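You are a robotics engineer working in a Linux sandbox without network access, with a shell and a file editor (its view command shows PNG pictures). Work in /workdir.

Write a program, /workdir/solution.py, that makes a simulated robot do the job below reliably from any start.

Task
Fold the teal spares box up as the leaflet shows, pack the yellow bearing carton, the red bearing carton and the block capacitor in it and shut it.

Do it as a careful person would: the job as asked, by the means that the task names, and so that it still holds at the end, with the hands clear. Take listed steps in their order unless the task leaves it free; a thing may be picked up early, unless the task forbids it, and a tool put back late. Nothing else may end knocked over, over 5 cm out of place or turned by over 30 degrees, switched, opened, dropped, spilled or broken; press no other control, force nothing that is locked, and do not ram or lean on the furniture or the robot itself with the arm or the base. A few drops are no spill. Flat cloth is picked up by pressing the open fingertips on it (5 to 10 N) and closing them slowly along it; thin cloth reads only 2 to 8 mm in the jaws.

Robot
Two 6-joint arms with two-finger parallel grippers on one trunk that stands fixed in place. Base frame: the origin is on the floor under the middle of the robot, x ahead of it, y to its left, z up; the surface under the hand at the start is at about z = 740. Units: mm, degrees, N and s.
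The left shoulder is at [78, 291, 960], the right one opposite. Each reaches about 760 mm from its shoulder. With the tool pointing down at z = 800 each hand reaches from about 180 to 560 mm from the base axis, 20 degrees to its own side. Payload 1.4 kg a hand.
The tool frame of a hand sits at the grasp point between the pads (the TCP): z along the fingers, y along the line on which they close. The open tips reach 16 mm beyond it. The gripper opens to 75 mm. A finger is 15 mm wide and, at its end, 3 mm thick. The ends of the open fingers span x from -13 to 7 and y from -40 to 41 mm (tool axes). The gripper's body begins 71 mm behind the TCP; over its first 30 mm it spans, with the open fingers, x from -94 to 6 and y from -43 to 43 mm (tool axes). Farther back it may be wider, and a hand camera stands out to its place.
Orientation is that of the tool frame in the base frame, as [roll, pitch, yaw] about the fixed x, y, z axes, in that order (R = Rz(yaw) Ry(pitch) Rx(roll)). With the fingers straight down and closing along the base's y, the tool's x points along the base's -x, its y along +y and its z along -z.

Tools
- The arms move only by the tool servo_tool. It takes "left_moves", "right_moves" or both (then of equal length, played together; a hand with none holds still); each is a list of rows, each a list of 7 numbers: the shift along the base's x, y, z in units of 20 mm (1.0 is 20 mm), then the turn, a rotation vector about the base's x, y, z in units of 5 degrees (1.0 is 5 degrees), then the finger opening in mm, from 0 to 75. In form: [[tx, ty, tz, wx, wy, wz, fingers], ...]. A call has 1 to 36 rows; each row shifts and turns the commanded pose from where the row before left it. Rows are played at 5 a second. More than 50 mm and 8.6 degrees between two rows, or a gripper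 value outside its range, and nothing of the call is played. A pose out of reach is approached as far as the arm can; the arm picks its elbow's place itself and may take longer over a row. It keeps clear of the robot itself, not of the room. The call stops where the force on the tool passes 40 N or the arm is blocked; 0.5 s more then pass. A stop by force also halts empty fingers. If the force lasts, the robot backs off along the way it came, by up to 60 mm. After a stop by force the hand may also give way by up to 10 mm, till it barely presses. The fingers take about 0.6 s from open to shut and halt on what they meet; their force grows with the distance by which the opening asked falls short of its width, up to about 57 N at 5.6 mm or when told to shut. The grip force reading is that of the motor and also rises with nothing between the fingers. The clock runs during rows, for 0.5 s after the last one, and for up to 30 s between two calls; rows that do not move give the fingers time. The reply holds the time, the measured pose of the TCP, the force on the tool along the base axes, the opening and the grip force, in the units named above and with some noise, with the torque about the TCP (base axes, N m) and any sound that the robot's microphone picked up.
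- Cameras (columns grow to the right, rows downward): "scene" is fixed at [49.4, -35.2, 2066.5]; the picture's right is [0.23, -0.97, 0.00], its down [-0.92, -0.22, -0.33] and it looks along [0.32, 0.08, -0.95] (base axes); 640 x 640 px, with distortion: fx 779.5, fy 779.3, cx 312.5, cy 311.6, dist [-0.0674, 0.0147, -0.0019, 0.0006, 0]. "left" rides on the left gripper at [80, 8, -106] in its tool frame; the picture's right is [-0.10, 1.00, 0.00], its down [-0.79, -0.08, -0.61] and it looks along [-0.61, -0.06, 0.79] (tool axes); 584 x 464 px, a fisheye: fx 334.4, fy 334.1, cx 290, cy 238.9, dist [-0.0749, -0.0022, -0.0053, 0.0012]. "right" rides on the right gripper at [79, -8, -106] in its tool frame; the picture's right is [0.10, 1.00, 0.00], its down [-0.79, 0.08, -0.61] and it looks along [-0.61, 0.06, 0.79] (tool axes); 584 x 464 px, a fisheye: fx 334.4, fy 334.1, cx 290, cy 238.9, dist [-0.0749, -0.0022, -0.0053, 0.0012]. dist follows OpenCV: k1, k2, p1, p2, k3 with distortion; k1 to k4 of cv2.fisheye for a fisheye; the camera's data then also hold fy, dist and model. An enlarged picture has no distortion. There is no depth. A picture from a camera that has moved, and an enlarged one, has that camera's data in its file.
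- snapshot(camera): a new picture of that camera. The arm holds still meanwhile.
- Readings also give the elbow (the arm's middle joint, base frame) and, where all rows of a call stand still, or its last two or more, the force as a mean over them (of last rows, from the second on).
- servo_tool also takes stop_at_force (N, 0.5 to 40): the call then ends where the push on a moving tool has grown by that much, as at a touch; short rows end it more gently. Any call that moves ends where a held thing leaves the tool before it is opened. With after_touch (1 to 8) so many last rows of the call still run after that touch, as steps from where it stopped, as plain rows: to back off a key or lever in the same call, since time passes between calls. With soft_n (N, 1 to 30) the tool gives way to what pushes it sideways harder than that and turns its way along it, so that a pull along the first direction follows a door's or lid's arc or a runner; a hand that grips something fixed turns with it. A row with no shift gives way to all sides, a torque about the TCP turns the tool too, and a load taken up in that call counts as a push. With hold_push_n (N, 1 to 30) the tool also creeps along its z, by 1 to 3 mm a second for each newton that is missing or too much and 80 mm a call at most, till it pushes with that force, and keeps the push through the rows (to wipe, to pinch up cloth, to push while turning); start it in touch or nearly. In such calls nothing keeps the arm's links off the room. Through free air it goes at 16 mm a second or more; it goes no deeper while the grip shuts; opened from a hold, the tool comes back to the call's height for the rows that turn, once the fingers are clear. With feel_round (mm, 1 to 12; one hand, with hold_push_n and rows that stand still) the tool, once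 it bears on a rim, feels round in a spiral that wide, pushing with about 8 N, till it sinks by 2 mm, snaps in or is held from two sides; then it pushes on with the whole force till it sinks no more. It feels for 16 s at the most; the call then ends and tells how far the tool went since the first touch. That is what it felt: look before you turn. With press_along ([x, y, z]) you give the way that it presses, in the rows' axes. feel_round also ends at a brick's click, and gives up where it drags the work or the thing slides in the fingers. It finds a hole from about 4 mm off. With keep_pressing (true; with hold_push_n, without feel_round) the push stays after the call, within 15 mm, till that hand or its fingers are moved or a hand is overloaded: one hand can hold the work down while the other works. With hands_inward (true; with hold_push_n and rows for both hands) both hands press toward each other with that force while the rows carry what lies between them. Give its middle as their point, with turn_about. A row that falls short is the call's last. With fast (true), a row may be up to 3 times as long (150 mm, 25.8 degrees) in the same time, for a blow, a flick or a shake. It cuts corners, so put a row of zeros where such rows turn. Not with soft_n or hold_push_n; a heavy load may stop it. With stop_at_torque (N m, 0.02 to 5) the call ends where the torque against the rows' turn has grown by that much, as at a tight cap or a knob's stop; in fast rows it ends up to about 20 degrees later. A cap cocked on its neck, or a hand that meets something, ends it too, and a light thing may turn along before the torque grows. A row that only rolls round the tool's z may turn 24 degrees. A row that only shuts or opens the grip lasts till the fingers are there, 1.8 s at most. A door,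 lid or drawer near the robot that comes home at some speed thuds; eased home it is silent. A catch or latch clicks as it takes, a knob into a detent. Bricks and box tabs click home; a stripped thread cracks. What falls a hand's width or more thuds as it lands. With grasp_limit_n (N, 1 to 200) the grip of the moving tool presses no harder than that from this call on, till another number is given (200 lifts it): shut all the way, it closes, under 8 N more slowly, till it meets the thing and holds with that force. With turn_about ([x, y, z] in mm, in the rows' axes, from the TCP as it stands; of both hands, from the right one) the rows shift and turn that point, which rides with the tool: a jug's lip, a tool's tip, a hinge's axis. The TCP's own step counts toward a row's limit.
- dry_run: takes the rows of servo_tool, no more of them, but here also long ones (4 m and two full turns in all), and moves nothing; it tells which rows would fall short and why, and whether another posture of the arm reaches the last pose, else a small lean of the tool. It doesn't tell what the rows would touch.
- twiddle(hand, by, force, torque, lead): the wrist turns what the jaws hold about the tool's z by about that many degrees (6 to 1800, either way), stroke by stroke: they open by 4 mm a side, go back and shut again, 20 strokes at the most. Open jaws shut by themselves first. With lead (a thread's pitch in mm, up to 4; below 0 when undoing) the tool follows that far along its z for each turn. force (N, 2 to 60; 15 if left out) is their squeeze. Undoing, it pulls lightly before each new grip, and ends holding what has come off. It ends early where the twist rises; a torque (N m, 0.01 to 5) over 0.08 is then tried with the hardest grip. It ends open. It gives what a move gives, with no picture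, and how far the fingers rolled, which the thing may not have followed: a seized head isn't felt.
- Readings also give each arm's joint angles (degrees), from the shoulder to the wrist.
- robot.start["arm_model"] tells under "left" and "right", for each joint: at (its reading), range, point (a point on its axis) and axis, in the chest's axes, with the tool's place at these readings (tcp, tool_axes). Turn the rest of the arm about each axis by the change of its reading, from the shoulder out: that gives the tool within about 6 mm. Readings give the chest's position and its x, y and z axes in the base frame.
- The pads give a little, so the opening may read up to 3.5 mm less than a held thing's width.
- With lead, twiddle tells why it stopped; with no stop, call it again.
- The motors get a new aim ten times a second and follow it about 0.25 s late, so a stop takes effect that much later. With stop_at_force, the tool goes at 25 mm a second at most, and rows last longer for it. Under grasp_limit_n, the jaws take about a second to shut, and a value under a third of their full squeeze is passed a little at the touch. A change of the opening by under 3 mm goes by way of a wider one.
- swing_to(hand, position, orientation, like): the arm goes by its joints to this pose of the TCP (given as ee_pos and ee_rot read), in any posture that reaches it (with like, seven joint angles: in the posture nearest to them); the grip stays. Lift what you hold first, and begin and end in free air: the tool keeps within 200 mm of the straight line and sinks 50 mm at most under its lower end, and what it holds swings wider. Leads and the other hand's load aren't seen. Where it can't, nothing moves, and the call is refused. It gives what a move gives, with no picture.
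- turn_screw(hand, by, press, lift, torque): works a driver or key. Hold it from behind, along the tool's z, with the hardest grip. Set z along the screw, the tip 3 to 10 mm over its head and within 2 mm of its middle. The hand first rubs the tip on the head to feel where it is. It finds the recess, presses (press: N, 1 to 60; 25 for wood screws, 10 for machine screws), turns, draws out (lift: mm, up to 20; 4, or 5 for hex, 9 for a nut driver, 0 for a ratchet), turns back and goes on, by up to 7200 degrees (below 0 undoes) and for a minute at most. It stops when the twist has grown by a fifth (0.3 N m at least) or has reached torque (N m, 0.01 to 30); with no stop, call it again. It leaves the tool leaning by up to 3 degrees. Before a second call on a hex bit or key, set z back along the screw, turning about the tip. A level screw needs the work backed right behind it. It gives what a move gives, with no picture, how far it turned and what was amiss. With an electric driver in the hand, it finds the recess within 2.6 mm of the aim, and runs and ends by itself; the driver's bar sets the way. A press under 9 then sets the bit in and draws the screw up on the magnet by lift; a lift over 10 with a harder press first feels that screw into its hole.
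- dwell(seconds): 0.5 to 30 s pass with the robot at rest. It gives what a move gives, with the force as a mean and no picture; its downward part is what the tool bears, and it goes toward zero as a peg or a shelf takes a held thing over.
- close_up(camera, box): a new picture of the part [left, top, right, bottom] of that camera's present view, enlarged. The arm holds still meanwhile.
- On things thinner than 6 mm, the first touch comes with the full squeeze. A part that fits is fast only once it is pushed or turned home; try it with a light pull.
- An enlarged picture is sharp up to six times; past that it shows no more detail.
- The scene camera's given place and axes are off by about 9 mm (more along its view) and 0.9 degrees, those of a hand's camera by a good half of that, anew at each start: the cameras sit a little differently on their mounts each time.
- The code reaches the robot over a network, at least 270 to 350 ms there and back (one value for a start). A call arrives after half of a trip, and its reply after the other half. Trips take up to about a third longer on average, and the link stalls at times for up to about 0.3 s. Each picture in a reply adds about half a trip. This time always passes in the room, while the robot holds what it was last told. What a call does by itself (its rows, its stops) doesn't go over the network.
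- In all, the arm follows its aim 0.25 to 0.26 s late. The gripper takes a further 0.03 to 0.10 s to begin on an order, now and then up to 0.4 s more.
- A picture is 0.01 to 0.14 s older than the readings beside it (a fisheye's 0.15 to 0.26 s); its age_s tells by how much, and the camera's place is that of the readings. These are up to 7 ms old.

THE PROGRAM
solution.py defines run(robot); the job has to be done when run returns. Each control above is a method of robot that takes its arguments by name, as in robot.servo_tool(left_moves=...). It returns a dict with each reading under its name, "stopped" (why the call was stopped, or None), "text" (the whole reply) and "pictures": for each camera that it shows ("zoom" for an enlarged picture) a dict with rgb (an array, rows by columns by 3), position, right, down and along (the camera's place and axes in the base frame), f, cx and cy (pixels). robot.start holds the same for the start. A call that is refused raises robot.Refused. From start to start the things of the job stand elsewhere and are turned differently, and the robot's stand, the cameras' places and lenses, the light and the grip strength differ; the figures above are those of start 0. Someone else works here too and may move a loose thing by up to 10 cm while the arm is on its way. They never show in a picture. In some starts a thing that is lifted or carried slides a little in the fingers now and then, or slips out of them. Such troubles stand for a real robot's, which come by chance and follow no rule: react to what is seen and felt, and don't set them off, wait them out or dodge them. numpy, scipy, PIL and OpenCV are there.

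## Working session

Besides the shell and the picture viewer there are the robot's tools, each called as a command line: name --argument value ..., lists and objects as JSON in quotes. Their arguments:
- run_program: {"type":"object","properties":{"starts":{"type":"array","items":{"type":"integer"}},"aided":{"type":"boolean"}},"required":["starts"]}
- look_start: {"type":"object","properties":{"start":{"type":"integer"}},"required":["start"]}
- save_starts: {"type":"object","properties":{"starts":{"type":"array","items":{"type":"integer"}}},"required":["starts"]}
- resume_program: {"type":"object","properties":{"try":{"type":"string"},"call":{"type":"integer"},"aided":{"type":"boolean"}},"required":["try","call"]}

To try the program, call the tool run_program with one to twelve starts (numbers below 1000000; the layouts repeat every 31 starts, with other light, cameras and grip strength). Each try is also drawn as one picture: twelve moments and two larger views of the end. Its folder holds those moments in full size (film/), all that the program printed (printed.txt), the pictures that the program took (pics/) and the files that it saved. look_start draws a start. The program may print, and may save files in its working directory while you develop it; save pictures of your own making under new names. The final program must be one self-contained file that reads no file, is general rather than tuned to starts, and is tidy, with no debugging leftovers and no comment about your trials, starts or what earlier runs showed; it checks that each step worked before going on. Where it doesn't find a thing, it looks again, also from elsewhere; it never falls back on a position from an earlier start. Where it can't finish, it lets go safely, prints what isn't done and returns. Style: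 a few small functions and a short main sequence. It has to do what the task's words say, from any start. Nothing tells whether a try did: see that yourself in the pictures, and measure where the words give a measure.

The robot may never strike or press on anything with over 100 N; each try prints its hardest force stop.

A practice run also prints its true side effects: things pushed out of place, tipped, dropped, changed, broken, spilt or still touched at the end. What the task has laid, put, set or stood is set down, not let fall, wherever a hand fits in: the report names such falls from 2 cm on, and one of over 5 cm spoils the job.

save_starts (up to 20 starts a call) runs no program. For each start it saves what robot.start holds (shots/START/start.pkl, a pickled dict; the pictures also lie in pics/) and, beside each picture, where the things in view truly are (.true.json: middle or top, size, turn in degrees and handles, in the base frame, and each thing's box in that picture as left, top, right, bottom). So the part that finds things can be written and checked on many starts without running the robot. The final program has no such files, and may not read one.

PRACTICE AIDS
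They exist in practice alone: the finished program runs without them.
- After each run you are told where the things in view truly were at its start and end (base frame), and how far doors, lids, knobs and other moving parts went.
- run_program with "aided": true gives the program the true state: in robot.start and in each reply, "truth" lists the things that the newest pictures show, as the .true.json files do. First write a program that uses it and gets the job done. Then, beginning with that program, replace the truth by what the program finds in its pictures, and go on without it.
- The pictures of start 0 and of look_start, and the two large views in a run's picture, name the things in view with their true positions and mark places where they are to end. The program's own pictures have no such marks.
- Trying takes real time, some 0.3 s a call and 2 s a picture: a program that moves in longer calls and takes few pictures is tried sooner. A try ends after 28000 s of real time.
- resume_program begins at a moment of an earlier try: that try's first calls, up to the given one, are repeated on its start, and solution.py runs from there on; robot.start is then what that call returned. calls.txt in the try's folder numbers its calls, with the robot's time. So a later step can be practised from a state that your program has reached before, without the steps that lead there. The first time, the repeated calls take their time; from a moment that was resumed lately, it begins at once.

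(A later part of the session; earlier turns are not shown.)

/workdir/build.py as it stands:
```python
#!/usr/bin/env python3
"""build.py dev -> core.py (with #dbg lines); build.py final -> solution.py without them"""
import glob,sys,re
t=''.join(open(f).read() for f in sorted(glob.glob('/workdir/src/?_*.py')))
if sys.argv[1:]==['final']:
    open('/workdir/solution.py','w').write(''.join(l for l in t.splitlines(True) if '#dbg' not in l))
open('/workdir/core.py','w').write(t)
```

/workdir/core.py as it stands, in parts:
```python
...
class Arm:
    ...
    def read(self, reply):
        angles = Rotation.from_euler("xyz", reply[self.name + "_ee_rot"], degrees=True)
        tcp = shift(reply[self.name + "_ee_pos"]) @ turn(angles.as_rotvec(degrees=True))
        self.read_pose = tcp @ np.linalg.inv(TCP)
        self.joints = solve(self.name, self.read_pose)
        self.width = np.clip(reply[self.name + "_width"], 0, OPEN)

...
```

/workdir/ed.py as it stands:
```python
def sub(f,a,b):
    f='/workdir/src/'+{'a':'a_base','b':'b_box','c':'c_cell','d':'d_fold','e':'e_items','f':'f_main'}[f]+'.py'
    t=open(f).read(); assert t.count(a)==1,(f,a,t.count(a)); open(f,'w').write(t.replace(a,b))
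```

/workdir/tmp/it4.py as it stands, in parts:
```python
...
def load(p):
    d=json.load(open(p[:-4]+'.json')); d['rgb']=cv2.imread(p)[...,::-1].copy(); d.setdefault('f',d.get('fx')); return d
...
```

View /workdir/tmp/a.png

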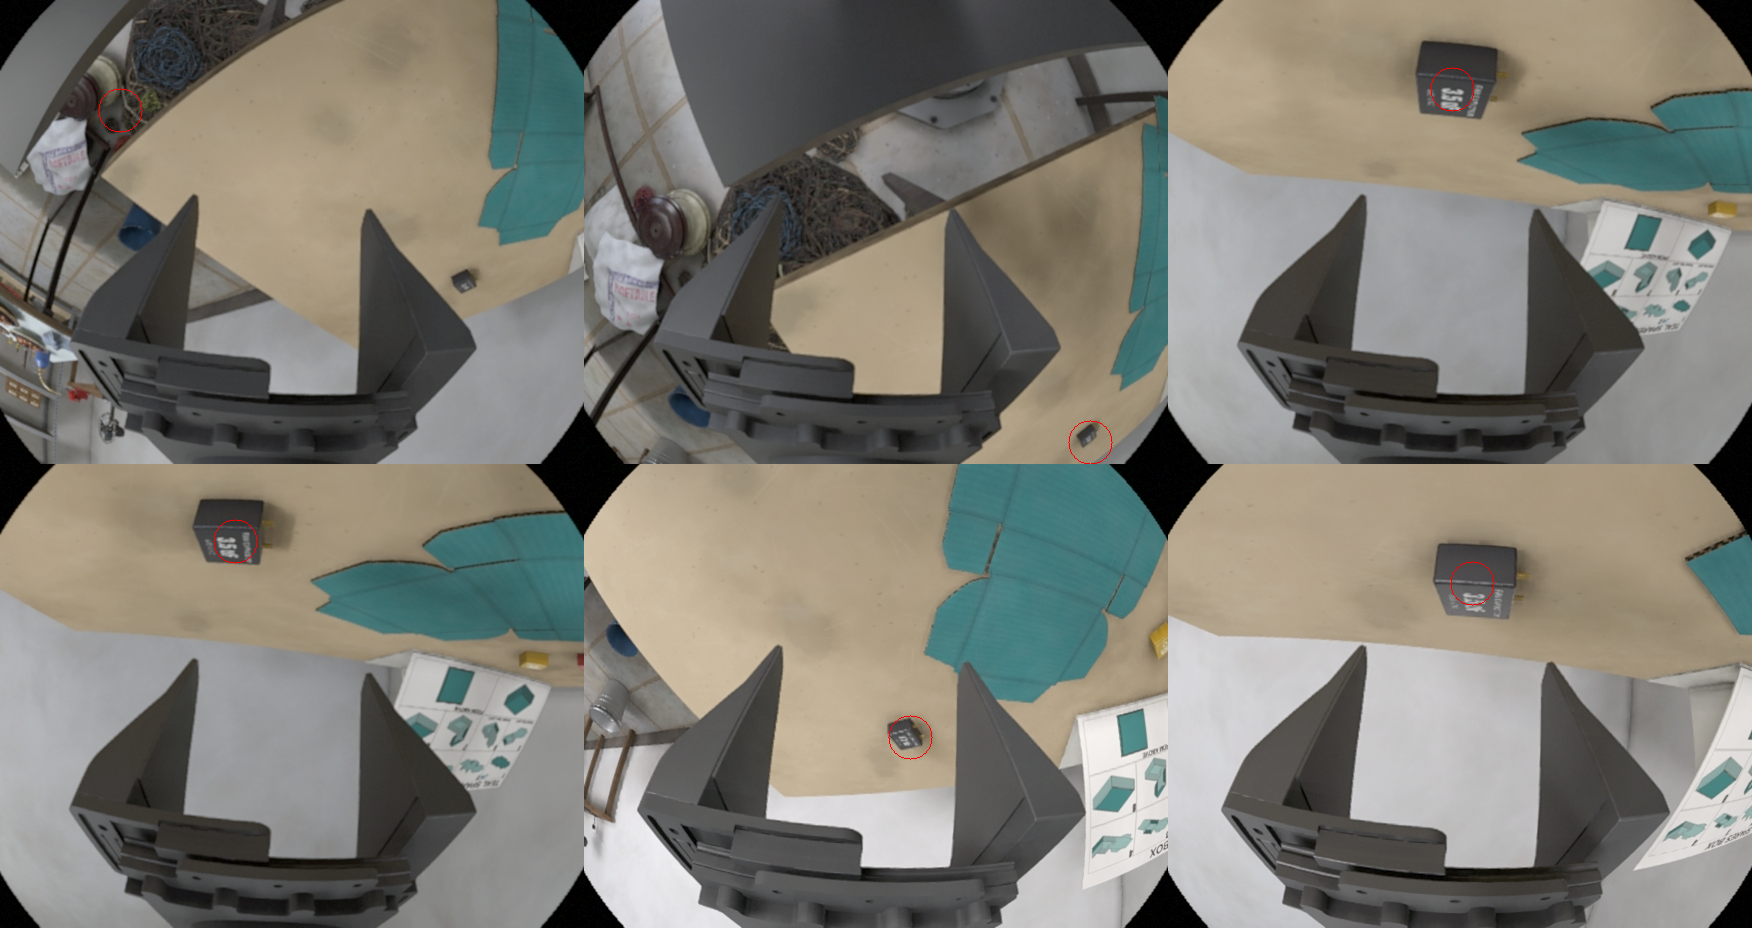

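```bash
cd /workdir/tmp; python3 - <<'E'
import json,glob
f=glob.glob('/workdir/shots/3/**/*.true.json',recursive=True); d=json.load(open(f[0])); print(f,{k:type(v) for k,v in d.items()})
k=[k for k,v in d.items() if isinstance(v,list) and v and isinstance(v[0],dict)][0]; print(d[k][0])
s=open('it16.py').read().replace('json.load(open(f)) for',f'json.load(open(f))[{k!r}] for'); open('it16.py','w').write(s)
E
time python3 it16.py 2>&1 | tail -32
```

```text
['/workdir/shots/3/pics/000_scene.true.json', '/workdir/shots/3/pics/000_right.true.json', '/workdir/shots/3/pics/000_left.true.json'] {'time_s': <class 'float'>, 'things': <class 'list'>}
{'name': 'teal spares box', 'centre': [350.0, -139.0, 741.0], 'size': [153.0, 143.0, 3.0], 'yaw': -38.0, 'tilt': 0, 'foot_top_z': [740.0, 743.0], 'box': [323, 318, 454, 447]}
[0, 0.4, 0.5, 0.6, 0.7, 0.78, 1]
1 yel true on [  1   3   3   6   7 128] off [0 0 0 0 0 0] false on [0 0 0 2 6 6] off [0 0 0 0 0 0]
1 red true on [  1   2   2   1   3 131] off [0 0 0 0 0 0] false on [ 1  0  1  0  1 11] off [0 0 0 0 0 0]
1 blo true on [ 3 10  8 15 46 39] off [0 0 0 0 0 0] false on [2 0 2 4 1 1] off [2 0 3 4 2 1]
0 yel true on [ 0  2  1  4  1 50] off [0 0 0 0 0 0] false on [0 0 0 1 0 0] off [0 0 0 0 0 0]
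0 red true on [ 0  1  1  0  1 51] off [0 0 0 0 0 0] false on [0 0 0 0 0 0] off [0 0 0 0 0 0]
0 blo true on [11  6  4  3  9 21] off [0 0 0 0 0 0] false on [2 0 0 0 0 0] off [0 0 0 0 1 1]
yel 0.95 56 table 1.00 ring 1.00 ('S24', 'right') 341 386
yel 0.93 15 table 0.35 ring 0.84 ('S13', 'scene') 639 271
red 0.9 67 table 1.00 ring 1.00 ('S518', 'right') 474 445
red 0.89 75 table 1.00 ring 1.00 ('S22', 'right') 466 435
red 0.89 76 table 1.00 ring 1.00 ('S6', 'right') 517 298
red 0.89 62 table 1.00 ring 0.86 ('S20', 'right') 601 306
yel 0.87 67 table 1.00 ring 0.82 ('S529', 'scene') 338 204
yel 0.86 64 table 1.00 ring 1.00 ('S27', 'right') 463 263
yel 0.86 80 table 1.00 ring 1.00 ('S523', 'right') 464 246
red 0.86 63 table 1.00 ring 0.97 ('S537', 'right') 496 335
red 0.85 78 table 1.00 ring 1.00 ('S502', 'right') 518 299
red 0.84 72 table 1.00 ring 1.00 ('S526', 'right') 555 392
yel 0.82 65 table 1.00 ring 0.95 ('S28', 'scene') 466 409
red 0.82 61 table 1.00 ring 0.99 ('S517', 'right') 412 270
blo 0.81 73 table 1.00 ring 0.93 ('S522', 'left') 605 -280
red 0.81 82 table 1.00 ring 0.97 ('S506', 'right') 500 354
yel 0.8 55 table 1.00 ring 1.00 ('S19', 'right') 610 404
blo 0.79 547 table 0.00 ring 0.64 ('1017', 48) 230 -412
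red 0.79 67 table 1.00 ring 1.00 ('S521', 'right') 480 163
red 0.79 73 table 1.00 ring 1.00 ('S533', 'right') 502 312
blo 0.78 179 table 0.00 ring 0.63 ('S507', 'scene') 458 -478
red 0.78 61 table 1.00 ring 1.00 ('S523', 'right') 475 108
real	1m0.174s
user	1m47.072s
sys	0m6.191s
```

```bash
cd /workdir/tmp; python3 - <<'E'
import pickle,numpy as np
R=pickle.load(open('it16.pkl','rb'))
for r in sorted([r for r in R if (r[2]>=90 and r[3]>.0) or (r[2]<90 and r[3]<.9)],key=lambda r:-r[1])[:22]: print(r[0],round(r[1],2),int(r[2]),'table %.2f ring %.2f'%r[3:5],r[5],int(r[6]),int(r[7]))
for lo,hi in ((.7,.78),(.78,1)):
    e=[r[2] for r in R if r[0]=='blo' and r[5][1]=='scene' and lo<r[1]<=hi and r[3]>.3]; print(lo,len(e),np.percentile(e,[50,90,100]).round())
E
cat /workdir/src/d_fold.py | sed -n '/^class Section/,$p' | head -150
```

```text
yel 0.93 15 table 0.35 ring 0.84 ('S13', 'scene') 639 271
blo 0.79 547 table 0.00 ring 0.64 ('1017', 48) 230 -412
blo 0.75 258 table 0.03 ring 0.75 ('S5', 'scene') 384 -541
blo 0.73 524 table 0.01 ring 0.66 ('1017', 22) 211 -140
blo 0.68 230 table 1.00 ring 0.55 ('S506', 'scene') 410 -103
yel 0.67 55 table 0.85 ring 0.78 ('t530', 41) 573 78
blo 0.65 181 table 0.01 ring 0.59 ('S516', 'right') 476 -507
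blo 0.59 584 table 0.06 ring 0.58 ('S521', 'right') 198 -434
blo 0.56 116 table 1.00 ring 0.62 ('S519', 'left') 497 -501
blo 0.39 604 table 1.00 ring 0.73 ('S537', 'scene') 282 259
blo 0.38 601 table 0.10 ring 0.56 ('S25', 'right') 182 -439
red 0.34 124 table 1.00 ring 0.58 ('S516', 'right') 557 144
0.7 17 [13. 28. 37.]
0.78 24 [18. 34. 40.]
class Section:
    """A hand that works across one crease, in the upright plane through a point of it."""

    def __init__(self, cell, name, hand, camera, pitch=0):
        self.cell, self.name, self.hand, self.frame = cell, name, hand, cell.box.frame
        panel = PANELS[name]
        self.camera, self.pitch, self.out = panel.out + camera, pitch, panel.out
        self.hinge = np.array([*panel.hinge, 6.3 * abs(np.sin(np.radians(pitch)))])
        self.outer = np.sign(aim((0, 0, 0), self.camera)[:3, 1] @ heading(self.out))
        outline = np.array(panel.outline) - panel.hinge
        self.length = 46.5 if name == "inner wall" else (outline @ heading(self.out)[:2]).max()
        self.span = np.ptp(outline @ heading(self.out + 90)[:2])

    def finger(self, side, spot, lean, width, force=(0, 0), opening=None):
        """The way point with the outer (1) or inner (-1) finger's end at a spot (outward, up), leaning outward."""
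        plane = np.stack([heading(self.out), UP], 1)
        pose = aim(self.hinge + plane @ spot, self.camera, self.pitch, lean, self.out)
        return way_in(self.frame, pose, width if opening is None else opening, plane @ force, side * self.outer * width / 2)

    def poker(self, spot, force=(0, 0)):
        """The way point with the shut fingers' end at a spot."""
        return self.finger(0, spot, 4, 0, force)

    def pushing(self, angle, share=1.0):
        """The way point that bends the panel at an angle: on its edge up to upright, then on its back."""
        along, normal = along_and_normal(angle)
        on_back = np.interp(angle, [75, 100], [0, 1])
        radius = self.length - 11 * on_back
        spot = CARD / 2 * ([0, 1] - normal) + radius * along + (1 - on_back) * np.array([3.5, -5]) - 2.5 * on_back * normal
        dip = np.interp(angle, [8, 20, 30, 60, 100, 180], [-18, -12, -4, 10, 14, 85])
        force = crease_moment(max(angle, 22)) * self.span / radius / np.sin(np.radians(max(angle, 22) - dip))
        return self.poker(spot, -share * force * heading(dip)[:2])

    def move(self, ways, **how):
        self.cell.move({self.hand: ways}, **how)

    def look(self):
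        self.frame = self.cell.sight(self.hand)


def nip(cell, *job, lean=18):
    """Press the blank down with one finger and lift a panel's edge with the other, till it stays a little raised."""
    work = Section(cell, *job)
    width = min(work.length + 27, OPEN)
    level = np.degrees(CARD / width)
    cell.send(work.hand, work.finger(-1, (-22, 62), level, width))
    work.look()
    landing = work.finger(-1, (-22, CARD), level, width)._replace(push=np.r_[-18 * UP, 0, 0, 0])
    press_down(cell, {work.hand: landing})
    felt = cell.arms[work.hand].pose @ np.linalg.inv(landing.pose)
    cell.robot.say("   felt", (cell.arms[work.hand].pose - landing.pose)[:3, 3], np.linalg.inv(cell.box.frame)[:3, :3] @ turn_between(landing.pose, cell.arms[work.hand].pose))  #dbg

    def pinching(angle, force, opening, both=0.0):
        way = work.finger(-1, (-22, CARD), angle, work.length + 21.5 + angle / 9, force, opening)
        return Way(felt @ way.pose @ turn([0, min(angle + 18, 0) * 0.6, 0]), opening, way.push - np.r_[both * UP, 0, 0, 0])

    work.move([landing._replace(pose=felt @ landing.pose, push=pinching(level, (0, -13), 0, 5).push)])
    work.move([pinching(level, (-1, -13), 0, 5)], wait=4, grip=7)
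    cell.box.expect_angle(work.name, 4, 4)
    work.move([pinching(level, (-3, -20), 0, 4)] * 5
              + [pinching(angle, (-6, -25), 0) for angle in np.arange(-4, -lean - 1, -7)], grip=15)
    cell.box.expect_angle(work.name, 11, 3)
    work.move([pinching(-lean, (0, -force), OPEN) for force in (15, 5, 1)]
              + [work.finger(-1, (-22, 55), -8, work.length + 20, opening=OPEN)], step=13)


def take_hold(cell, hand, start, hold, force):
    """Bring one hand to the start of its work, and hold the blank down with the other."""
    other, (spot, *posture) = other_hand(hand), hold
    pose = aim((*spot, CARD), *posture)
    cell.travel(**{hand: start, other: raised(way_in(cell.box.frame, pose, 0), 62)})
    press_down(cell, {other: way_in(cell.sight(other), pose, 0, (0, 0, -force))})
    cell.holder = other


def push_over(cell, job, hold, goal, seconds, force, rest):
    """Push a raised edge toward its crease till the panel stands, then bend it on to a goal and keep it there a while."""
    work = Section(cell, *job)
    take_hold(cell, work.hand, work.poker((work.length + 11, 62)), hold, 20)
    work.look()
    start, free = cell.box.angle(work.name), min(goal - 35, 100)
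    ways = [work.pushing(angle) for angle in np.r_[20:70, 70:goal + 1:1.5] if angle > min(start, 90) - 10]
    if start < 30:
        press_down(cell, {work.hand: work.poker((work.length + 11, 0), (0, -2))})
        work.move([work.poker((work.length + 3, 0.5), (-push, -1.5)) for push in (0.5, 3, 6)]
                  + [work.pushing(angle) for angle in (8, 8, 12, 16, 20)], step=3)
    else:
        work.move([work.poker((work.length + 11, 30)), raised(ways[0], 0)], step=10)
    sweep(cell, work.hand, ways, 11)
    work.move([work.pushing(goal, force / np.linalg.norm(work.pushing(goal).push[:3]))], wait=5 * seconds)
    work.move([work.pushing(angle, 0.3) for angle in np.linspace(goal, free, 6)] + [work.pushing(free, 0)]
              + [work.poker((22 + 100 - free, height)) for height in (40, 70)], step=11)
    cell.box.expect_angle(work.name, rest, 5)
    for name, panel in PANELS.items():
        if panel.parent == work.name:
            cell.box.expect_angle(name, -5, 5)
    let_go(cell, [cell.holder], 62)


def turn_ear(cell, name, hand, flip, hold):
    """Clamp an ear from above and turn it in, far past square."""
    panel = PANELS[name]
    sense, side = -np.sign(panel.hinge[0] * panel.hinge[1]), np.sign(panel.hinge[1])
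    corner = np.array([panel.hinge[0], 76.5 * side, 0])
    start = np.clip(cell.box.angle(name), 30, 90)

    def clamping(angle, width, rise=0.0):
        toward = panel.out + sense * angle
        return way_in(cell.box.frame, aim(corner + 43 * heading(toward) + (30 + rise) * UP, toward + flip), width)

    def astride(rise):
        ear = carry(panel_poses(cell.box.shape)[NAMES.index(name)], corner + 43 * heading(panel.out) + (0, 38 * side, CARD / 2))
        way = clamping(start, 54, rise)
        across = way.pose[:3, 1]
        return way._replace(pose=shift(across * (across @ (ear - way.pose[:3, 3]))) @ way.pose)

    take_hold(cell, hand, astride(45), hold, 10)
    cell.sight(hand)
    cell.move({hand: [astride(25), astride(0)]}, step=9, wait=1)
    cell.move({hand: [clamping(start, 0)]}, wait=3, grip=30)
    cell.move({hand: [clamping(angle, 0, 1.5) for angle in np.linspace(start, 156, 24)]}, wait=30, grip=30)
    cell.move({hand: [clamping(angle, 0) for angle in np.linspace(156, 88, 10)]}, grip=30)
    cell.move({hand: [clamping(88, 30), clamping(88, 30), clamping(88, 30, 45)]}, step=14)
    cell.box.expect_angle(name, 87)
    let_go(cell, [cell.holder], 62)


def drag(cell, goal):
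    """Clamp a standing side from above and take the box by it to a place."""
    def carrying(work):
        held = np.linalg.inv(work.frame) @ work.finger(0, (0, 26), 0, 0).pose
        return [on_table(place) @ held for place in slide_path(cell.box.place, goal)]

    work = max((Section(cell, f"{side} side", hand, camera, pitch) for side in HANDS if cell.box.angle(f"{side} side") > 60
                for hand in HANDS for camera in (90, -90) for pitch in (-20, 0, 20)),
               key=lambda work: min(comfort(work.hand, carrying(work)).min(), 45) - abs(work.pitch) / 4)
    cell.robot.say("drag", work.name, work.hand, work.camera - work.out, work.pitch, comfort(work.hand, carrying(work)).min())  #dbg
    cell.send(work.hand, work.finger(0, (0, 75), 0, 50))
    work.look()
    work.move([work.finger(0, (0, 60), 0, 50), work.finger(0, (0, 26), 0, 50)], step=12)
    work.move([work.finger(0, (0, 26), 0, 0)], wait=4, grip=45)
    work.move([Way(pose, 0) for pose in carrying(work)], step=14, wait=1, grip=45)
    cell.box.expect_place(goal)
    work.frame = cell.box.frame
    work.move([work.finger(0, (0, height), 0, 40) for height in (26, 26, 26, 75)], step=14)


def lifting(work, side, length, angle, lean, width, under):
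    """The way point at which a leaning finger carries the end of a row of panels up about the first crease."""
    along, normal = along_and_normal(angle)
```

```bash
cd /workdir; python3 - <<'E'
from ed import sub
sub('e','table[inside > 0].mean() > 0.3','table[inside > 0].mean() > 0.2')
sub('e','if quality > 0.78:','if quality > 0.73:')
E
./build.py; cp tmp/it5.pkl tmp/it5_old.pkl; python3 - <<'E'
import pickle,numpy as np
R=pickle.load(open('tmp/it5_old.pkl','rb')); bins=[0,.4,.5,.55,.6,.65,.7,.8,1]
for n in ('yel','red','blo'): print('old',n,'true ',np.histogram([r[1] for r in R if r[0]==n and r[2]<30],bins)[0],'false',np.histogram([r[1] for r in R if r[0]==n and r[2]>=30],bins)[0])
E
time python3 tmp/it5.py | head -9; ./build.py final; diff solution.py tmp/solution_067.py
```

```text
old yel true  [  1  10   6   8   5   2  12 131] false [ 2 12  4  0  3  0  0  6]
old red true  [  4   4   8   1  10   3  22 126] false [3 0 0 1 0 1 2 0]
old blo true  [ 5 28 27 21 24 10 46 31] false [4 1 2 3 2 1 4 0]
[0, 0.4, 0.5, 0.55, 0.6, 0.65, 0.7, 0.8, 1]
yel true  [  1  13   6   8   5   2  12 132] false [ 2 15  4  0  3  0  0  6]
red true  [  5   4   8   2  10   3  22 126] false [3 4 0 1 0 1 3 0]
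blo true  [ 6 29 27 21 24 10 46 31] false [14  3  3  3  2  1  4  0]
yel 0.95 43 057_start212 87 406 273 0
yel 0.94 42 057_start212 103 408 273 0
yel 0.94 31 057_start212 72 420 271 0
yel 0.94 38 057_start212 82 413 275 0
yel 0.94 37 057_start212 93 413 273 0
1464c1464
< FINE = np.stack(np.meshgrid(np.arange(60, 900, 1.5), np.arange(-580, 580, 1.5), [TABLE], indexing="ij"), -1)[:, :, 0]
---
> FINE = np.stack(np.meshgrid(np.arange(60, 850, 1.5), np.arange(-580, 580, 1.5), [TABLE], indexing="ij"), -1)[:, :, 0]
1499,1504d1498
< def table_top(backdrop):
<     """What the broad areas of a mask span: the table, without the clutter on the floor round it."""
<     broad = cv2.findNonZero(cv2.morphologyEx(backdrop, cv2.MORPH_OPEN, np.ones((25, 25)), borderValue=0))
<     return backdrop if broad is None else cv2.fillConvexPoly(np.zeros_like(backdrop), cv2.convexHull(broad), 1)
< 
< 
1513,1514c1507
<     backdrop = (sample(1.0 * (view.card | (view.teal < -0.1)) * ~coloured, pixels) > 0.99).astype("u1")
<     table = table_top(backdrop)
---
>     backdrop = sample((view.card | (view.teal < -0.1)) & ~coloured, pixels)
1519c1512
<         if whole and 400 < cv2.contourArea(hull) < 4000 and min(cv2.minAreaRect(hull)[1]) > 14:
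---
>         if whole and 400 < cv2.contourArea(hull) < 3000 and min(cv2.minAreaRect(hull)[1]) > 14:
1524,1525c1517
<             distinct = min(backdrop[around].mean(), mask[inside > 0].mean()) > 0.55 + 0.2 * blank
<             if distinct and table[inside > 0].mean() > 0.2 and (fallen or not blank):
---
>             if min(backdrop[around].mean(), mask[inside > 0].mean()) > 0.55 + 0.2 * blank and (fallen or not blank):
1534,1535c1526
<     """Bring a thing's place up to date from a hand's camera, once its picture is steady; False if it does not show."""
<     cell.robot.dwell(seconds=0.5)
---
>     """Bring a thing's place up to date from a hand's camera; False if it does not show."""
1561c1552
<         if quality > 0.73:
---
>         if quality > 0.78:
real	2m30.795s
user	4m23.402s
sys	0m22.241s
```

```bash
cd /workdir; cp solution.py tmp/solution_071.py; cp -r src tmp/src_071
```

```text
(no output)
```

run_program --starts '[1023,1024,1025,1026,1027,1028,1029,1032,1041,1048,1053,1079]'

```text
start 1023: the program ran to its end; ended at 999 s after 451 calls; force stops 0; side effects: none; picture: runs/071_start1023/film.png
truly, at the start (base frame, mm): teal spares box middle [426.0, -35.0, 741.0], turned -70.0 degrees; bearing carton middle [488.0, 198.0, 748.0], turned -161.0 degrees; teal spares box inside top [428.0, -35.0, 743.0], turned -70.0 degrees; bearing carton middle [477.0, 281.0, 748.0], turned 140.0 degrees; block capacitor middle [535.0, -254.0, 750.0], turned 168.0 degrees; teal spares box inner wall middle [285.0, -86.0, 741.0], turned to 0.0 degrees (shut 90.0, open 0.0); teal spares box wall top middle [310.0, -77.0, 741.0], turned to -0.0 degrees (shut 90.0, open 0.0); teal spares box front wall middle [336.0, -68.0,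 741.0], turned to -0.0 degrees (shut 90.0, open 0.0); teal spares box right front ear middle [369.0, -163.0, 741.0], turned to -0.0 degrees (shut 90.0, open 0.0); teal spares box left front ear middle [300.0, 26.0, 741.0], turned to -0.0 degrees (shut 90.0, open 0.0); teal spares box left side middle [392.0, 59.0, 741.0], turned to -0.0 degrees (shut 90.0, open 0.0); teal spares box right side middle [460.0, -130.0, 741.0], turned to -0.0 degrees (shut 90.0, open 0.0); teal spares box left back ear middle [482.0, 91.0, 741.0], turned to 0.0 degrees (shut 90.0, open 0.0); teal spares box back wall middle [516.0, -3.0, 741.0], turned to -0.0 degrees (shut 90.0, open 0.0); teal spares box right back ear middle [550.0, -98.0, 741.0], turned to 0.0 degrees (shut 90.0, open 0.0); teal spares box left lid wing middle [574.0, 114.0, 741.0], turned to 0.0 degrees (shut 90.0, open 0.0)
truly, at the end (base frame, mm): teal spares box middle [364.0, 95.0, 741.0], turned -174.0 degrees; teal spares box inside top [365.0, 93.0, 743.0], turned -174.0 degrees; teal spares box wall top middle [358.0, 163.0, 790.0], turned to 89.3 degrees (shut 90.0, open 0.0); teal spares box front wall middle [357.0, 167.0, 766.0], turned to 89.4 degrees (shut 90.0, open 0.0); teal spares box inner wall middle [358.0, 160.0, 766.0], turned to 89.8 degrees (shut 90.0, open 0.0); teal spares box lid flap middle [358.0, 155.0, 764.0], turned to 84.4 degrees (shut 90.0, open 0.0); teal spares box left front ear middle [405.0, 168.0, 766.0], turned to 89.6 degrees (shut 90.0, open 0.0); teal spares box lid middle [365.0, 88.0, 786.0], turned to 95.2 degrees (shut 90.0, open 0.0); teal spares box right side middle [288.0, 88.0, 766.0], turned to 89.7 degrees (shut 90.0, open 0.0); teal spares box right lid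 wing middle [294.0, 83.0, 768.0], turned to 91.0 degrees (shut 90.0, open 0.0); teal spares box left side middle [441.0, 103.0, 766.0], turned to 89.7 degrees (shut 90.0, open 0.0); teal spares box left lid wing middle [436.0, 97.0, 768.0], turned to 92.6 degrees (shut 90.0, open 0.0); teal spares box right back ear middle [322.0, 22.0, 766.0], turned to 89.4 degrees (shut 90.0, open 0.0); teal spares box back wall middle [372.0, 23.0, 766.0], turned to 87.6 degrees (shut 90.0, open 0.0); teal spares box left back ear middle [421.0, 32.0, 766.0], turned to 89.4 degrees (shut 90.0, open 0.0); box leaflet middle [712.0, 352.0, 873.0], turned -88.0 degrees
truly, parts that move: teal spares box inner wall turns from 90 (shut) to 0 (open) degrees: 0 at the start, 0 to 111 on the way, 89.8 at the end; teal spares box wall top turns from 90 (shut) to 0 (open) degrees: -0 at the start, -0.2 to 97.7 on the way, 89.3 at the end; teal spares box front wall turns from 90 (shut) to 0 (open) degrees: -0 at the start, -3.1 to 90.7 on the way, 89.4 at the end; teal spares box right front ear turns from 90 (shut) to 0 (open) degrees: -0 at the start, -19.1 to 155.1 on the way, 89.6 at the end; teal spares box left front ear turns from 90 (shut) to 0 (open) degrees: -0 at the start, -25.4 to 154.5 on the way, 89.6 at the end; teal spares box left side turns from 90 (shut) to 0 (open) degrees: -0 at the start, -0.1 to 145.3 on the way, 89.7 at the end; teal spares box right side turns from 90 (shut) to 0 (open) degrees: -0 at the start, -0.1 to 142.9 on the way, 89.7 at the end; teal spares box left back ear turns from 90 (shut) to 0 (open) degrees: 0 at the start, -25.4 to 155.8 on the way, 89.4 at the end

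start 1024: the program ran to its end; ended at 1045 s after 471 calls; force stops 0; side effects: none; picture: runs/071_start1024/film.png
truly, at the start (base frame, mm): teal spares box middle [337.0, -52.0, 741.0], turned 176.0 degrees; bearing carton middle [315.0, 234.0, 748.0], turned -95.0 degrees; teal spares box inside top [337.0, -53.0, 743.0], turned 176.0 degrees; bearing carton middle [486.0, 214.0, 748.0], turned -85.0 degrees; block capacitor middle [556.0, -289.0, 750.0], turned -105.0 degrees; teal spares box inner wall middle [347.0, 98.0, 741.0], turned to 0.0 degrees (shut 90.0, open 0.0); teal spares box wall top middle [345.0, 71.0, 741.0], turned to -0.0 degrees (shut 90.0, open 0.0); teal spares box front wall middle [343.0, 44.0, 741.0], turned to -0.0 degrees (shut 90.0, open 0.0); teal spares box right side middle [237.0, -45.0, 741.0], turned to -0.0 degrees (shut 90.0, open 0.0); teal spares box right back ear middle [231.0, -140.0, 741.0], turned to 0.0 degrees (shut 90.0, open 0.0); teal spares box back wall middle [331.0, -147.0, 741.0], turned to -0.0 degrees (shut 90.0, open 0.0); teal spares box left front ear middle [444.0, 39.0, 741.0], turned to -0.0 degrees (shut 90.0, open 0.0); teal spares box right front ear middle [243.0, 52.0, 741.0], turned to -0.0 degrees (shut 90.0, open 0.0); teal spares box right lid wing middle [235.0, -235.0, 741.0], turned to 0.0 degrees (shut 90.0, open 0.0); teal spares box lid middle [325.0, -237.0, 741.0], turned to 0.0 degrees (shut 90.0, open 0.0); teal spares box left side middle [438.0, -58.0, 741.0], turned to -0.0 degrees (shut 90.0, open 0.0)
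truly, at the end (base frame, mm): teal spares box middle [358.0, 82.0, 741.0], turned -176.0 degrees; bearing carton middle [386.0, 104.0, 751.0], turned -177.0 degrees; teal spares box wall top middle [354.0, 150.0, 790.0], turned to 89.8 degrees (shut 90.0, open 0.0); teal spares box front wall middle [353.0, 154.0, 766.0], turned to 89.4 degrees (shut 90.0, open 0.0); teal spares box inner wall middle [354.0, 147.0, 766.0], turned to 89.3 degrees (shut 90.0, open 0.0); teal spares box left front ear middle [401.0, 153.0, 766.0], turned to 89.6 degrees (shut 90.0, open 0.0); teal spares box lid middle [358.0, 75.0, 788.0], turned to 93.5 degrees (shut 90.0, open 0.0); teal spares box right lid wing middle [288.0, 73.0, 770.0], turned to 93.8 degrees (shut 90.0, open 0.0); teal spares box right side middle [281.0, 77.0, 766.0], turned to 89.4 degrees (shut 90.0, open 0.0); teal spares box left side middle [435.0, 87.0, 766.0], turned to 89.4 degrees (shut 90.0, open 0.0); teal spares box right back ear middle [313.0, 10.0, 766.0], turned to 89.4 degrees (shut 90.0, open 0.0); teal spares box back wall middle [363.0, 10.0, 766.0], turned to 87.4 degrees (shut 90.0, open 0.0); teal spares box left back ear middle [412.0, 17.0, 766.0], turned to 89.4 degrees (shut 90.0, open 0.0); box leaflet middle [751.0, 179.0, 873.0], turned -91.0 degrees
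truly, parts that move: teal spares box inner wall turns from 90 (shut) to 0 (open) degrees: 0 at the start, 0 to 111.2 on the way, 89.3 at the end; teal spares box wall top turns from 90 (shut) to 0 (open) degrees: -0 at the start, -0.2 to 97.5 on the way, 89.8 at the end; teal spares box front wall turns from 90 (shut) to 0 (open) degrees: -0 at the start, -1.3 to 90.6 on the way, 89.4 at the end; teal spares box right side turns from 90 (shut) to 0 (open) degrees: -0 at the start, -0 to 143 on the way, 89.4 at the end; teal spares box right back ear turns from 90 (shut) to 0 (open) degrees: 0 at the start, -16.9 to 155.3 on the way, 89.4 at the end; teal spares box back wall turns from 90 (shut) to 0 (open) degrees: -0 at the start, -0.9 to 90.5 on the way, 87.4 at the end; teal spares box left front ear turns from 90 (shut) to 0 (open) degrees: -0 at the start, -27.1 to 154.7 on the way, 89.6 at the end; teal spares box right front ear turns from 90 (shut) to 0 (open) degrees: -0 at the start, -19.6 to 155.6 on the way, 89.6 at the end

start 1025: the program ran to its end; ended at 1068 s after 477 calls; force stops 0; side effects: none; picture: runs/071_start1025/film.png
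truly, at the start (base frame, mm): teal spares box middle [372.0, -83.0, 741.0], turned -165.0 degrees; bearing carton middle [370.0, 264.0, 748.0], turned -143.0 degrees; teal spares box inside top [373.0, -85.0, 743.0], turned -165.0 degrees; bearing carton middle [503.0, 168.0, 748.0], turned -81.0 degrees; block capacitor middle [595.0, -90.0, 750.0], turned 53.0 degrees; teal spares box right side middle [275.0, -109.0, 741.0], turned to -0.0 degrees (shut 90.0, open 0.0); teal spares box right front ear middle [250.0, -15.0, 741.0], turned to -0.0 degrees (shut 90.0, open 0.0); teal spares box front wall middle [347.0, 9.0, 741.0], turned to -0.0 degrees (shut 90.0, open 0.0); teal spares box wall top middle [340.0, 36.0, 741.0], turned to -0.0 degrees (shut 90.0, open 0.0); teal spares box right back ear middle [300.0, -201.0, 741.0], turned to 0.0 degrees (shut 90.0, open 0.0); teal spares box inner wall middle [333.0, 62.0, 741.0], turned to 0.0 degrees (shut 90.0, open 0.0); teal spares box back wall middle [398.0, -175.0, 741.0], turned to -0.0 degrees (shut 90.0, open 0.0); teal spares box left side middle [470.0, -57.0, 741.0], turned to -0.0 degrees (shut 90.0, open 0.0); teal spares box left front ear middle [444.0, 37.0, 741.0], turned to -0.0 degrees (shut 90.0, open 0.0); teal spares box right lid wing middle [335.0, -289.0, 741.0], turned to 0.0 degrees (shut 90.0, open 0.0); teal spares box left back ear middle [494.0, -148.0, 741.0], turned to 0.0 degrees (shut 90.0, open 0.0)
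truly, at the end (base frame, mm): teal spares box middle [359.0, 98.0, 741.0], turned -175.0 degrees; teal spares box wall top middle [352.0, 166.0, 790.0], turned to 81.2 degrees (shut 90.0, open 0.0); teal spares box front wall middle [352.0, 170.0, 766.0], turned to 89.5 degrees (shut 90.0, open 0.0); teal spares box inner wall middle [353.0, 163.0, 767.0], turned to 97.8 degrees (shut 90.0, open 0.0); teal spares box left front ear middle [400.0, 171.0, 766.0], turned to 89.6 degrees (shut 90.0, open 0.0); teal spares box lid middle [360.0, 91.0, 789.0], turned to 93.3 degrees (shut 90.0, open 0.0); teal spares box right lid wing middle [289.0, 87.0, 771.0], turned to 94.8 degrees (shut 90.0, open 0.0); teal spares box right side middle [283.0, 91.0, 766.0], turned to 89.4 degrees (shut 90.0, open 0.0); teal spares box left side middle [435.0, 105.0, 766.0], turned to 89.4 degrees (shut 90.0, open 0.0); teal spares box right back ear middle [316.0, 25.0, 766.0], turned to 89.4 degrees (shut 90.0, open 0.0); teal spares box back wall middle [366.0, 26.0, 766.0], turned to 87.4 degrees (shut 90.0, open 0.0); teal spares box left back ear middle [415.0, 35.0, 766.0], turned to 89.4 degrees (shut 90.0, open 0.0); box leaflet middle [674.0, 203.0, 873.0], turned -94.0 degrees
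truly, parts that move: teal spares box right side turns from 90 (shut) to 0 (open) degrees: -0 at the start, -0 to 143.4 on the way, 89.4 at the end; teal spares box right front ear turns from 90 (shut) to 0 (open) degrees: -0 at the start, -20.5 to 155.4 on the way, 89.6 at the end; teal spares box front wall turns from 90 (shut) to 0 (open) degrees: -0 at the start, -1.4 to 90.6 on the way, 89.5 at the end; teal spares box wall top turns from 90 (shut) to 0 (open) degrees: -0 at the start, -0.3 to 97.3 on the way, 81.2 at the end; teal spares box right back ear turns from 90 (shut) to 0 (open) degrees: 0 at the start, -18.2 to 155.3 on the way, 89.4 at the end; teal spares box inner wall turns from 90 (shut) to 0 (open) degrees: 0 at the start, 0 to 111 on the way, 97.8 at the end; teal spares box back wall turns from 90 (shut) to 0 (open) degrees: -0 at the start, -1.3 to 90.5 on the way, 87.4 at the end; teal spares box left side turns from 90 (shut) to 0 (open) degrees: -0 at the start, -0 to 145.4 on the way, 89.4 at the end

start 1026: the program ran to its end; ended at 1081 s after 493 calls; force stops 0; side effects: none; picture: runs/071_start1026/film.png
truly, at the start (base frame, mm): teal spares box middle [350.0, -139.0, 741.0], turned -38.0 degrees; bearing carton middle [588.0, 133.0, 748.0], turned 49.0 degrees; teal spares box inside top [351.0, -138.0, 743.0], turned -38.0 degrees; bearing carton middle [298.0, 204.0, 748.0], turned 45.0 degrees; block capacitor middle [705.0, -292.0, 750.0], turned -10.0 degrees; teal spares box front wall middle [291.0, -215.0, 741.0], turned to -0.0 degrees (shut 90.0, open 0.0); teal spares box right side middle [430.0, -201.0, 741.0], turned to -0.0 degrees (shut 90.0, open 0.0); teal spares box left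 back ear middle [329.0, -2.0, 741.0], turned to 0.0 degrees (shut 90.0, open 0.0); teal spares box wall top middle [275.0, -237.0, 741.0], turned to -0.0 degrees (shut 90.0, open 0.0); teal spares box right front ear middle [370.0, -278.0, 741.0], turned to -0.0 degrees (shut 90.0, open 0.0); teal spares box inner wall middle [258.0, -258.0, 741.0], turned to 0.0 degrees (shut 90.0, open 0.0); teal spares box left lid wing middle [394.0, 66.0, 741.0], turned to 0.0 degrees (shut 90.0, open 0.0); teal spares box left side middle [270.0, -78.0, 741.0], turned to -0.0 degrees (shut 90.0, open 0.0); teal spares box back wall middle [408.0, -63.0, 741.0], turned to -0.0 degrees (shut 90.0, open 0.0); teal spares box left front ear middle [211.0, -155.0, 741.0], turned to -0.0 degrees (shut 90.0, open 0.0); teal spares box right back ear middle [488.0, -125.0, 741.0], turned to 0.0 degrees (shut 90.0, open 0.0)
truly, at the end (base frame, mm): teal spares box middle [361.0, 96.0, 741.0], turned -171.0 degrees; teal spares box wall top middle [350.0, 163.0, 790.0], turned to 87.5 degrees (shut 90.0, open 0.0); teal spares box front wall middle [350.0, 167.0, 766.0], turned to 89.4 degrees (shut 90.0, open 0.0); teal spares box inner wall middle [351.0, 159.0, 766.0], turned to 91.6 degrees (shut 90.0, open 0.0); teal spares box lid flap middle [352.0, 155.0, 768.0], turned to 86.1 degrees (shut 90.0, open 0.0); teal spares box lid middle [362.0, 89.0, 788.0], turned to 93.6 degrees (shut 90.0, open 0.0); teal spares box left side middle [437.0, 107.0, 766.0], turned to 89.4 degrees (shut 90.0, open 0.0); teal spares box right lid wing middle [291.0, 80.0, 770.0], turned to 93.3 degrees (shut 90.0, open 0.0); teal spares box right side middle [285.0, 84.0, 766.0], turned to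 89.4 degrees (shut 90.0, open 0.0); teal spares box back wall middle [372.0, 24.0, 766.0], turned to 87.4 degrees (shut 90.0, open 0.0); teal spares box left back ear middle [420.0, 35.0, 766.0], turned to 89.4 degrees (shut 90.0, open 0.0); teal spares box right back ear middle [322.0, 20.0, 766.0], turned to 89.4 degrees (shut 90.0, open 0.0)
truly, parts that move: teal spares box front wall turns from 90 (shut) to 0 (open) degrees: -0 at the start, -2.8 to 90.7 on the way, 89.4 at the end; teal spares box right side turns from 90 (shut) to 0 (open) degrees: -0 at the start, -0.1 to 142.3 on the way, 89.4 at the end; teal spares box left back ear turns from 90 (shut) to 0 (open) degrees: 0 at the start, -25.1 to 155.5 on the way, 89.4 at the end; teal spares box wall top turns from 90 (shut) to 0 (open) degrees: -0 at the start, -0.2 to 97.4 on the way, 87.5 at the end; teal spares box right front ear turns from 90 (shut) to 0 (open) degrees: -0 at the start, -17.5 to 155.2 on the way, 89.6 at the end; teal spares box inner wall turns from 90 (shut) to 0 (open) degrees: 0 at the start, 0 to 111.4 on the way, 91.6 at the end; teal spares box left lid wing turns from 90 (shut) to 0 (open) degrees: 0 at the start, 0 to 172 on the way, 92.8 at the end; teal spares box left side turns from 90 (shut) to 0 (open) degrees: -0 at the start, -0.1 to 145.2 on the way, 89.4 at the end

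start 1027: the program ran to its end; ended at 976 s after 450 calls; force stops 0; side effects: none; picture: runs/071_start1027/film.png
truly, at the start (base frame, mm): teal spares box middle [298.0, 12.0, 741.0], turned -89.0 degrees; bearing carton middle [424.0, 192.0, 748.0], turned 143.0 degrees; teal spares box inside top [300.0, 12.0, 743.0], turned -89.0 degrees; bearing carton middle [545.0, 183.0, 748.0], turned 20.0 degrees; block capacitor middle [391.0, -162.0, 750.0], turned -67.0 degrees; teal spares box right side middle [300.0, -89.0, 741.0], turned to -0.0 degrees (shut 90.0, open 0.0); teal spares box right front ear middle [203.0, -91.0, 741.0], turned to -0.0 degrees (shut 90.0, open 0.0); teal spares box front wall middle [203.0, 10.0, 741.0], turned to -0.0 degrees (shut 90.0, open 0.0); teal spares box wall top middle [175.0, 9.0, 741.0], turned to -0.0 degrees (shut 90.0, open 0.0); teal spares box right back ear middle [395.0, -87.0, 741.0], turned to 0.0 degrees (shut 90.0, open 0.0); teal spares box inner wall middle [148.0, 9.0, 741.0], turned to 0.0 degrees (shut 90.0, open 0.0); teal spares box back wall middle [394.0, 13.0, 741.0], turned to -0.0 degrees (shut 90.0, open 0.0); teal spares box left side middle [297.0, 112.0, 741.0], turned to -0.0 degrees (shut 90.0, open 0.0); teal spares box left front ear middle [199.0, 110.0, 741.0], turned to -0.0 degrees (shut 90.0, open 0.0); teal spares box left back ear middle [392.0, 114.0, 741.0], turned to 0.0 degrees (shut 90.0, open 0.0); teal spares box right lid wing middle [489.0, -75.0, 741.0], turned to 0.0 degrees (shut 90.0, open 0.0)
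truly, at the end (base frame, mm): teal spares box middle [352.0, 90.0, 741.0], turned -173.0 degrees; bearing carton middle [318.0, 100.0, 751.0], turned -173.0 degrees; teal spares box inside top [352.0, 88.0, 743.0], turned -173.0 degrees; teal spares box wall top middle [344.0, 158.0, 790.0], turned to 88.2 degrees (shut 90.0, open 0.0); teal spares box front wall middle [344.0, 161.0, 766.0], turned to 89.4 degrees (shut 90.0, open 0.0); teal spares box inner wall middle [345.0, 154.0, 766.0], turned to 90.9 degrees (shut 90.0, open 0.0); teal spares box left front ear middle [391.0, 163.0, 766.0], turned to 89.6 degrees (shut 90.0, open 0.0); teal spares box lid middle [353.0, 83.0, 789.0], turned to 93.0 degrees (shut 90.0, open 0.0); teal spares box right lid wing middle [282.0, 78.0, 771.0], turned to 92.7 degrees (shut 90.0, open 0.0); teal spares box right side middle [276.0, 81.0, 766.0], turned to 89.3 degrees (shut 90.0, open 0.0); teal spares box left lid wing middle [423.0, 94.0, 771.0], turned to 94.3 degrees (shut 90.0, open 0.0); teal spares box left side middle [428.0, 99.0, 766.0], turned to 89.3 degrees (shut 90.0, open 0.0); teal spares box right back ear middle [310.0, 16.0, 766.0], turned to 89.4 degrees (shut 90.0, open 0.0); teal spares box back wall middle [360.0, 18.0, 766.0], turned to 87.4 degrees (shut 90.0, open 0.0); teal spares box left back ear middle [409.0, 28.0, 766.0], turned to 89.4 degrees (shut 90.0, open 0.0); box leaflet middle [704.0, 355.0, 873.0], turned -87.0 degrees
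truly, parts that move: teal spares box right side turns from 90 (shut) to 0 (open) degrees: -0 at the start, -0 to 143.1 on the way, 89.3 at the end; teal spares box right front ear turns from 90 (shut) to 0 (open) degrees: -0 at the start, -19.8 to 155.8 on the way, 89.6 at the end; teal spares box front wall turns from 90 (shut) to 0 (open) degrees: -0 at the start, -1.2 to 90.7 on the way, 89.4 at the end; teal spares box wall top turns from 90 (shut) to 0 (open) degrees: -0 at the start, -0.3 to 98.4 on the way, 88.2 at the end; teal spares box right back ear turns from 90 (shut) to 0 (open) degrees: 0 at the start, -17.8 to 155 on the way, 89.4 at the end; teal spares box inner wall turns from 90 (shut) to 0 (open) degrees: 0 at the start, 0 to 111.5 on the way, 90.9 at the end; teal spares box back wall turns from 90 (shut) to 0 (open) degrees: -0 at the start, -0.8 to 90.5 on the way, 87.4 at the end; teal spares box left side turns from 90 (shut) to 0 (open) degrees: -0 at the start, -0.1 to 143.7 on the way, 89.3 at the end

start 1028: the program ran to its end; ended at 1049 s after 467 calls; force stops 1, the hardest at 40 N; side effects: none; picture: runs/071_start1028/film.png
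truly, at the start (base frame, mm): teal spares box middle [311.0, 77.0, 741.0], turned -117.0 degrees; bearing carton middle [379.0, 251.0, 748.0], turned 69.0 degrees; teal spares box inside top [312.0, 76.0, 743.0], turned -117.0 degrees; bearing carton middle [510.0, 153.0, 748.0], turned -88.0 degrees; block capacitor middle [515.0, -318.0, 750.0], turned -54.0 degrees; teal spares box left side middle [357.0, 166.0, 741.0], turned to -0.0 degrees (shut 90.0, open 0.0); teal spares box right back ear middle [350.0, -56.0, 741.0], turned to 0.0 degrees (shut 90.0, open 0.0); teal spares box left back ear middle [441.0, 123.0, 741.0], turned to 0.0 degrees (shut 90.0, open 0.0); teal spares box left front ear middle [270.0, 210.0, 741.0], turned to -0.0 degrees (shut 90.0, open 0.0); teal spares box right side middle [265.0, -13.0, 741.0], turned to -0.0 degrees (shut 90.0, open 0.0); teal spares box right lid wing middle [438.0, -90.0, 741.0], turned to 0.0 degrees (shut 90.0, open 0.0); teal spares box back wall middle [396.0, 33.0, 741.0], turned to -0.0 degrees (shut 90.0, open 0.0); teal spares box front wall middle [226.0, 120.0, 741.0], turned to -0.0 degrees (shut 90.0, open 0.0); teal spares box wall top middle [201.0, 133.0, 741.0], turned to -0.0 degrees (shut 90.0, open 0.0); teal spares box inner wall middle [177.0, 145.0, 741.0], turned to 0.0 degrees (shut 90.0, open 0.0); teal spares box left lid wing middle [520.0, 71.0, 741.0], turned to 0.0 degrees (shut 90.0, open 0.0)
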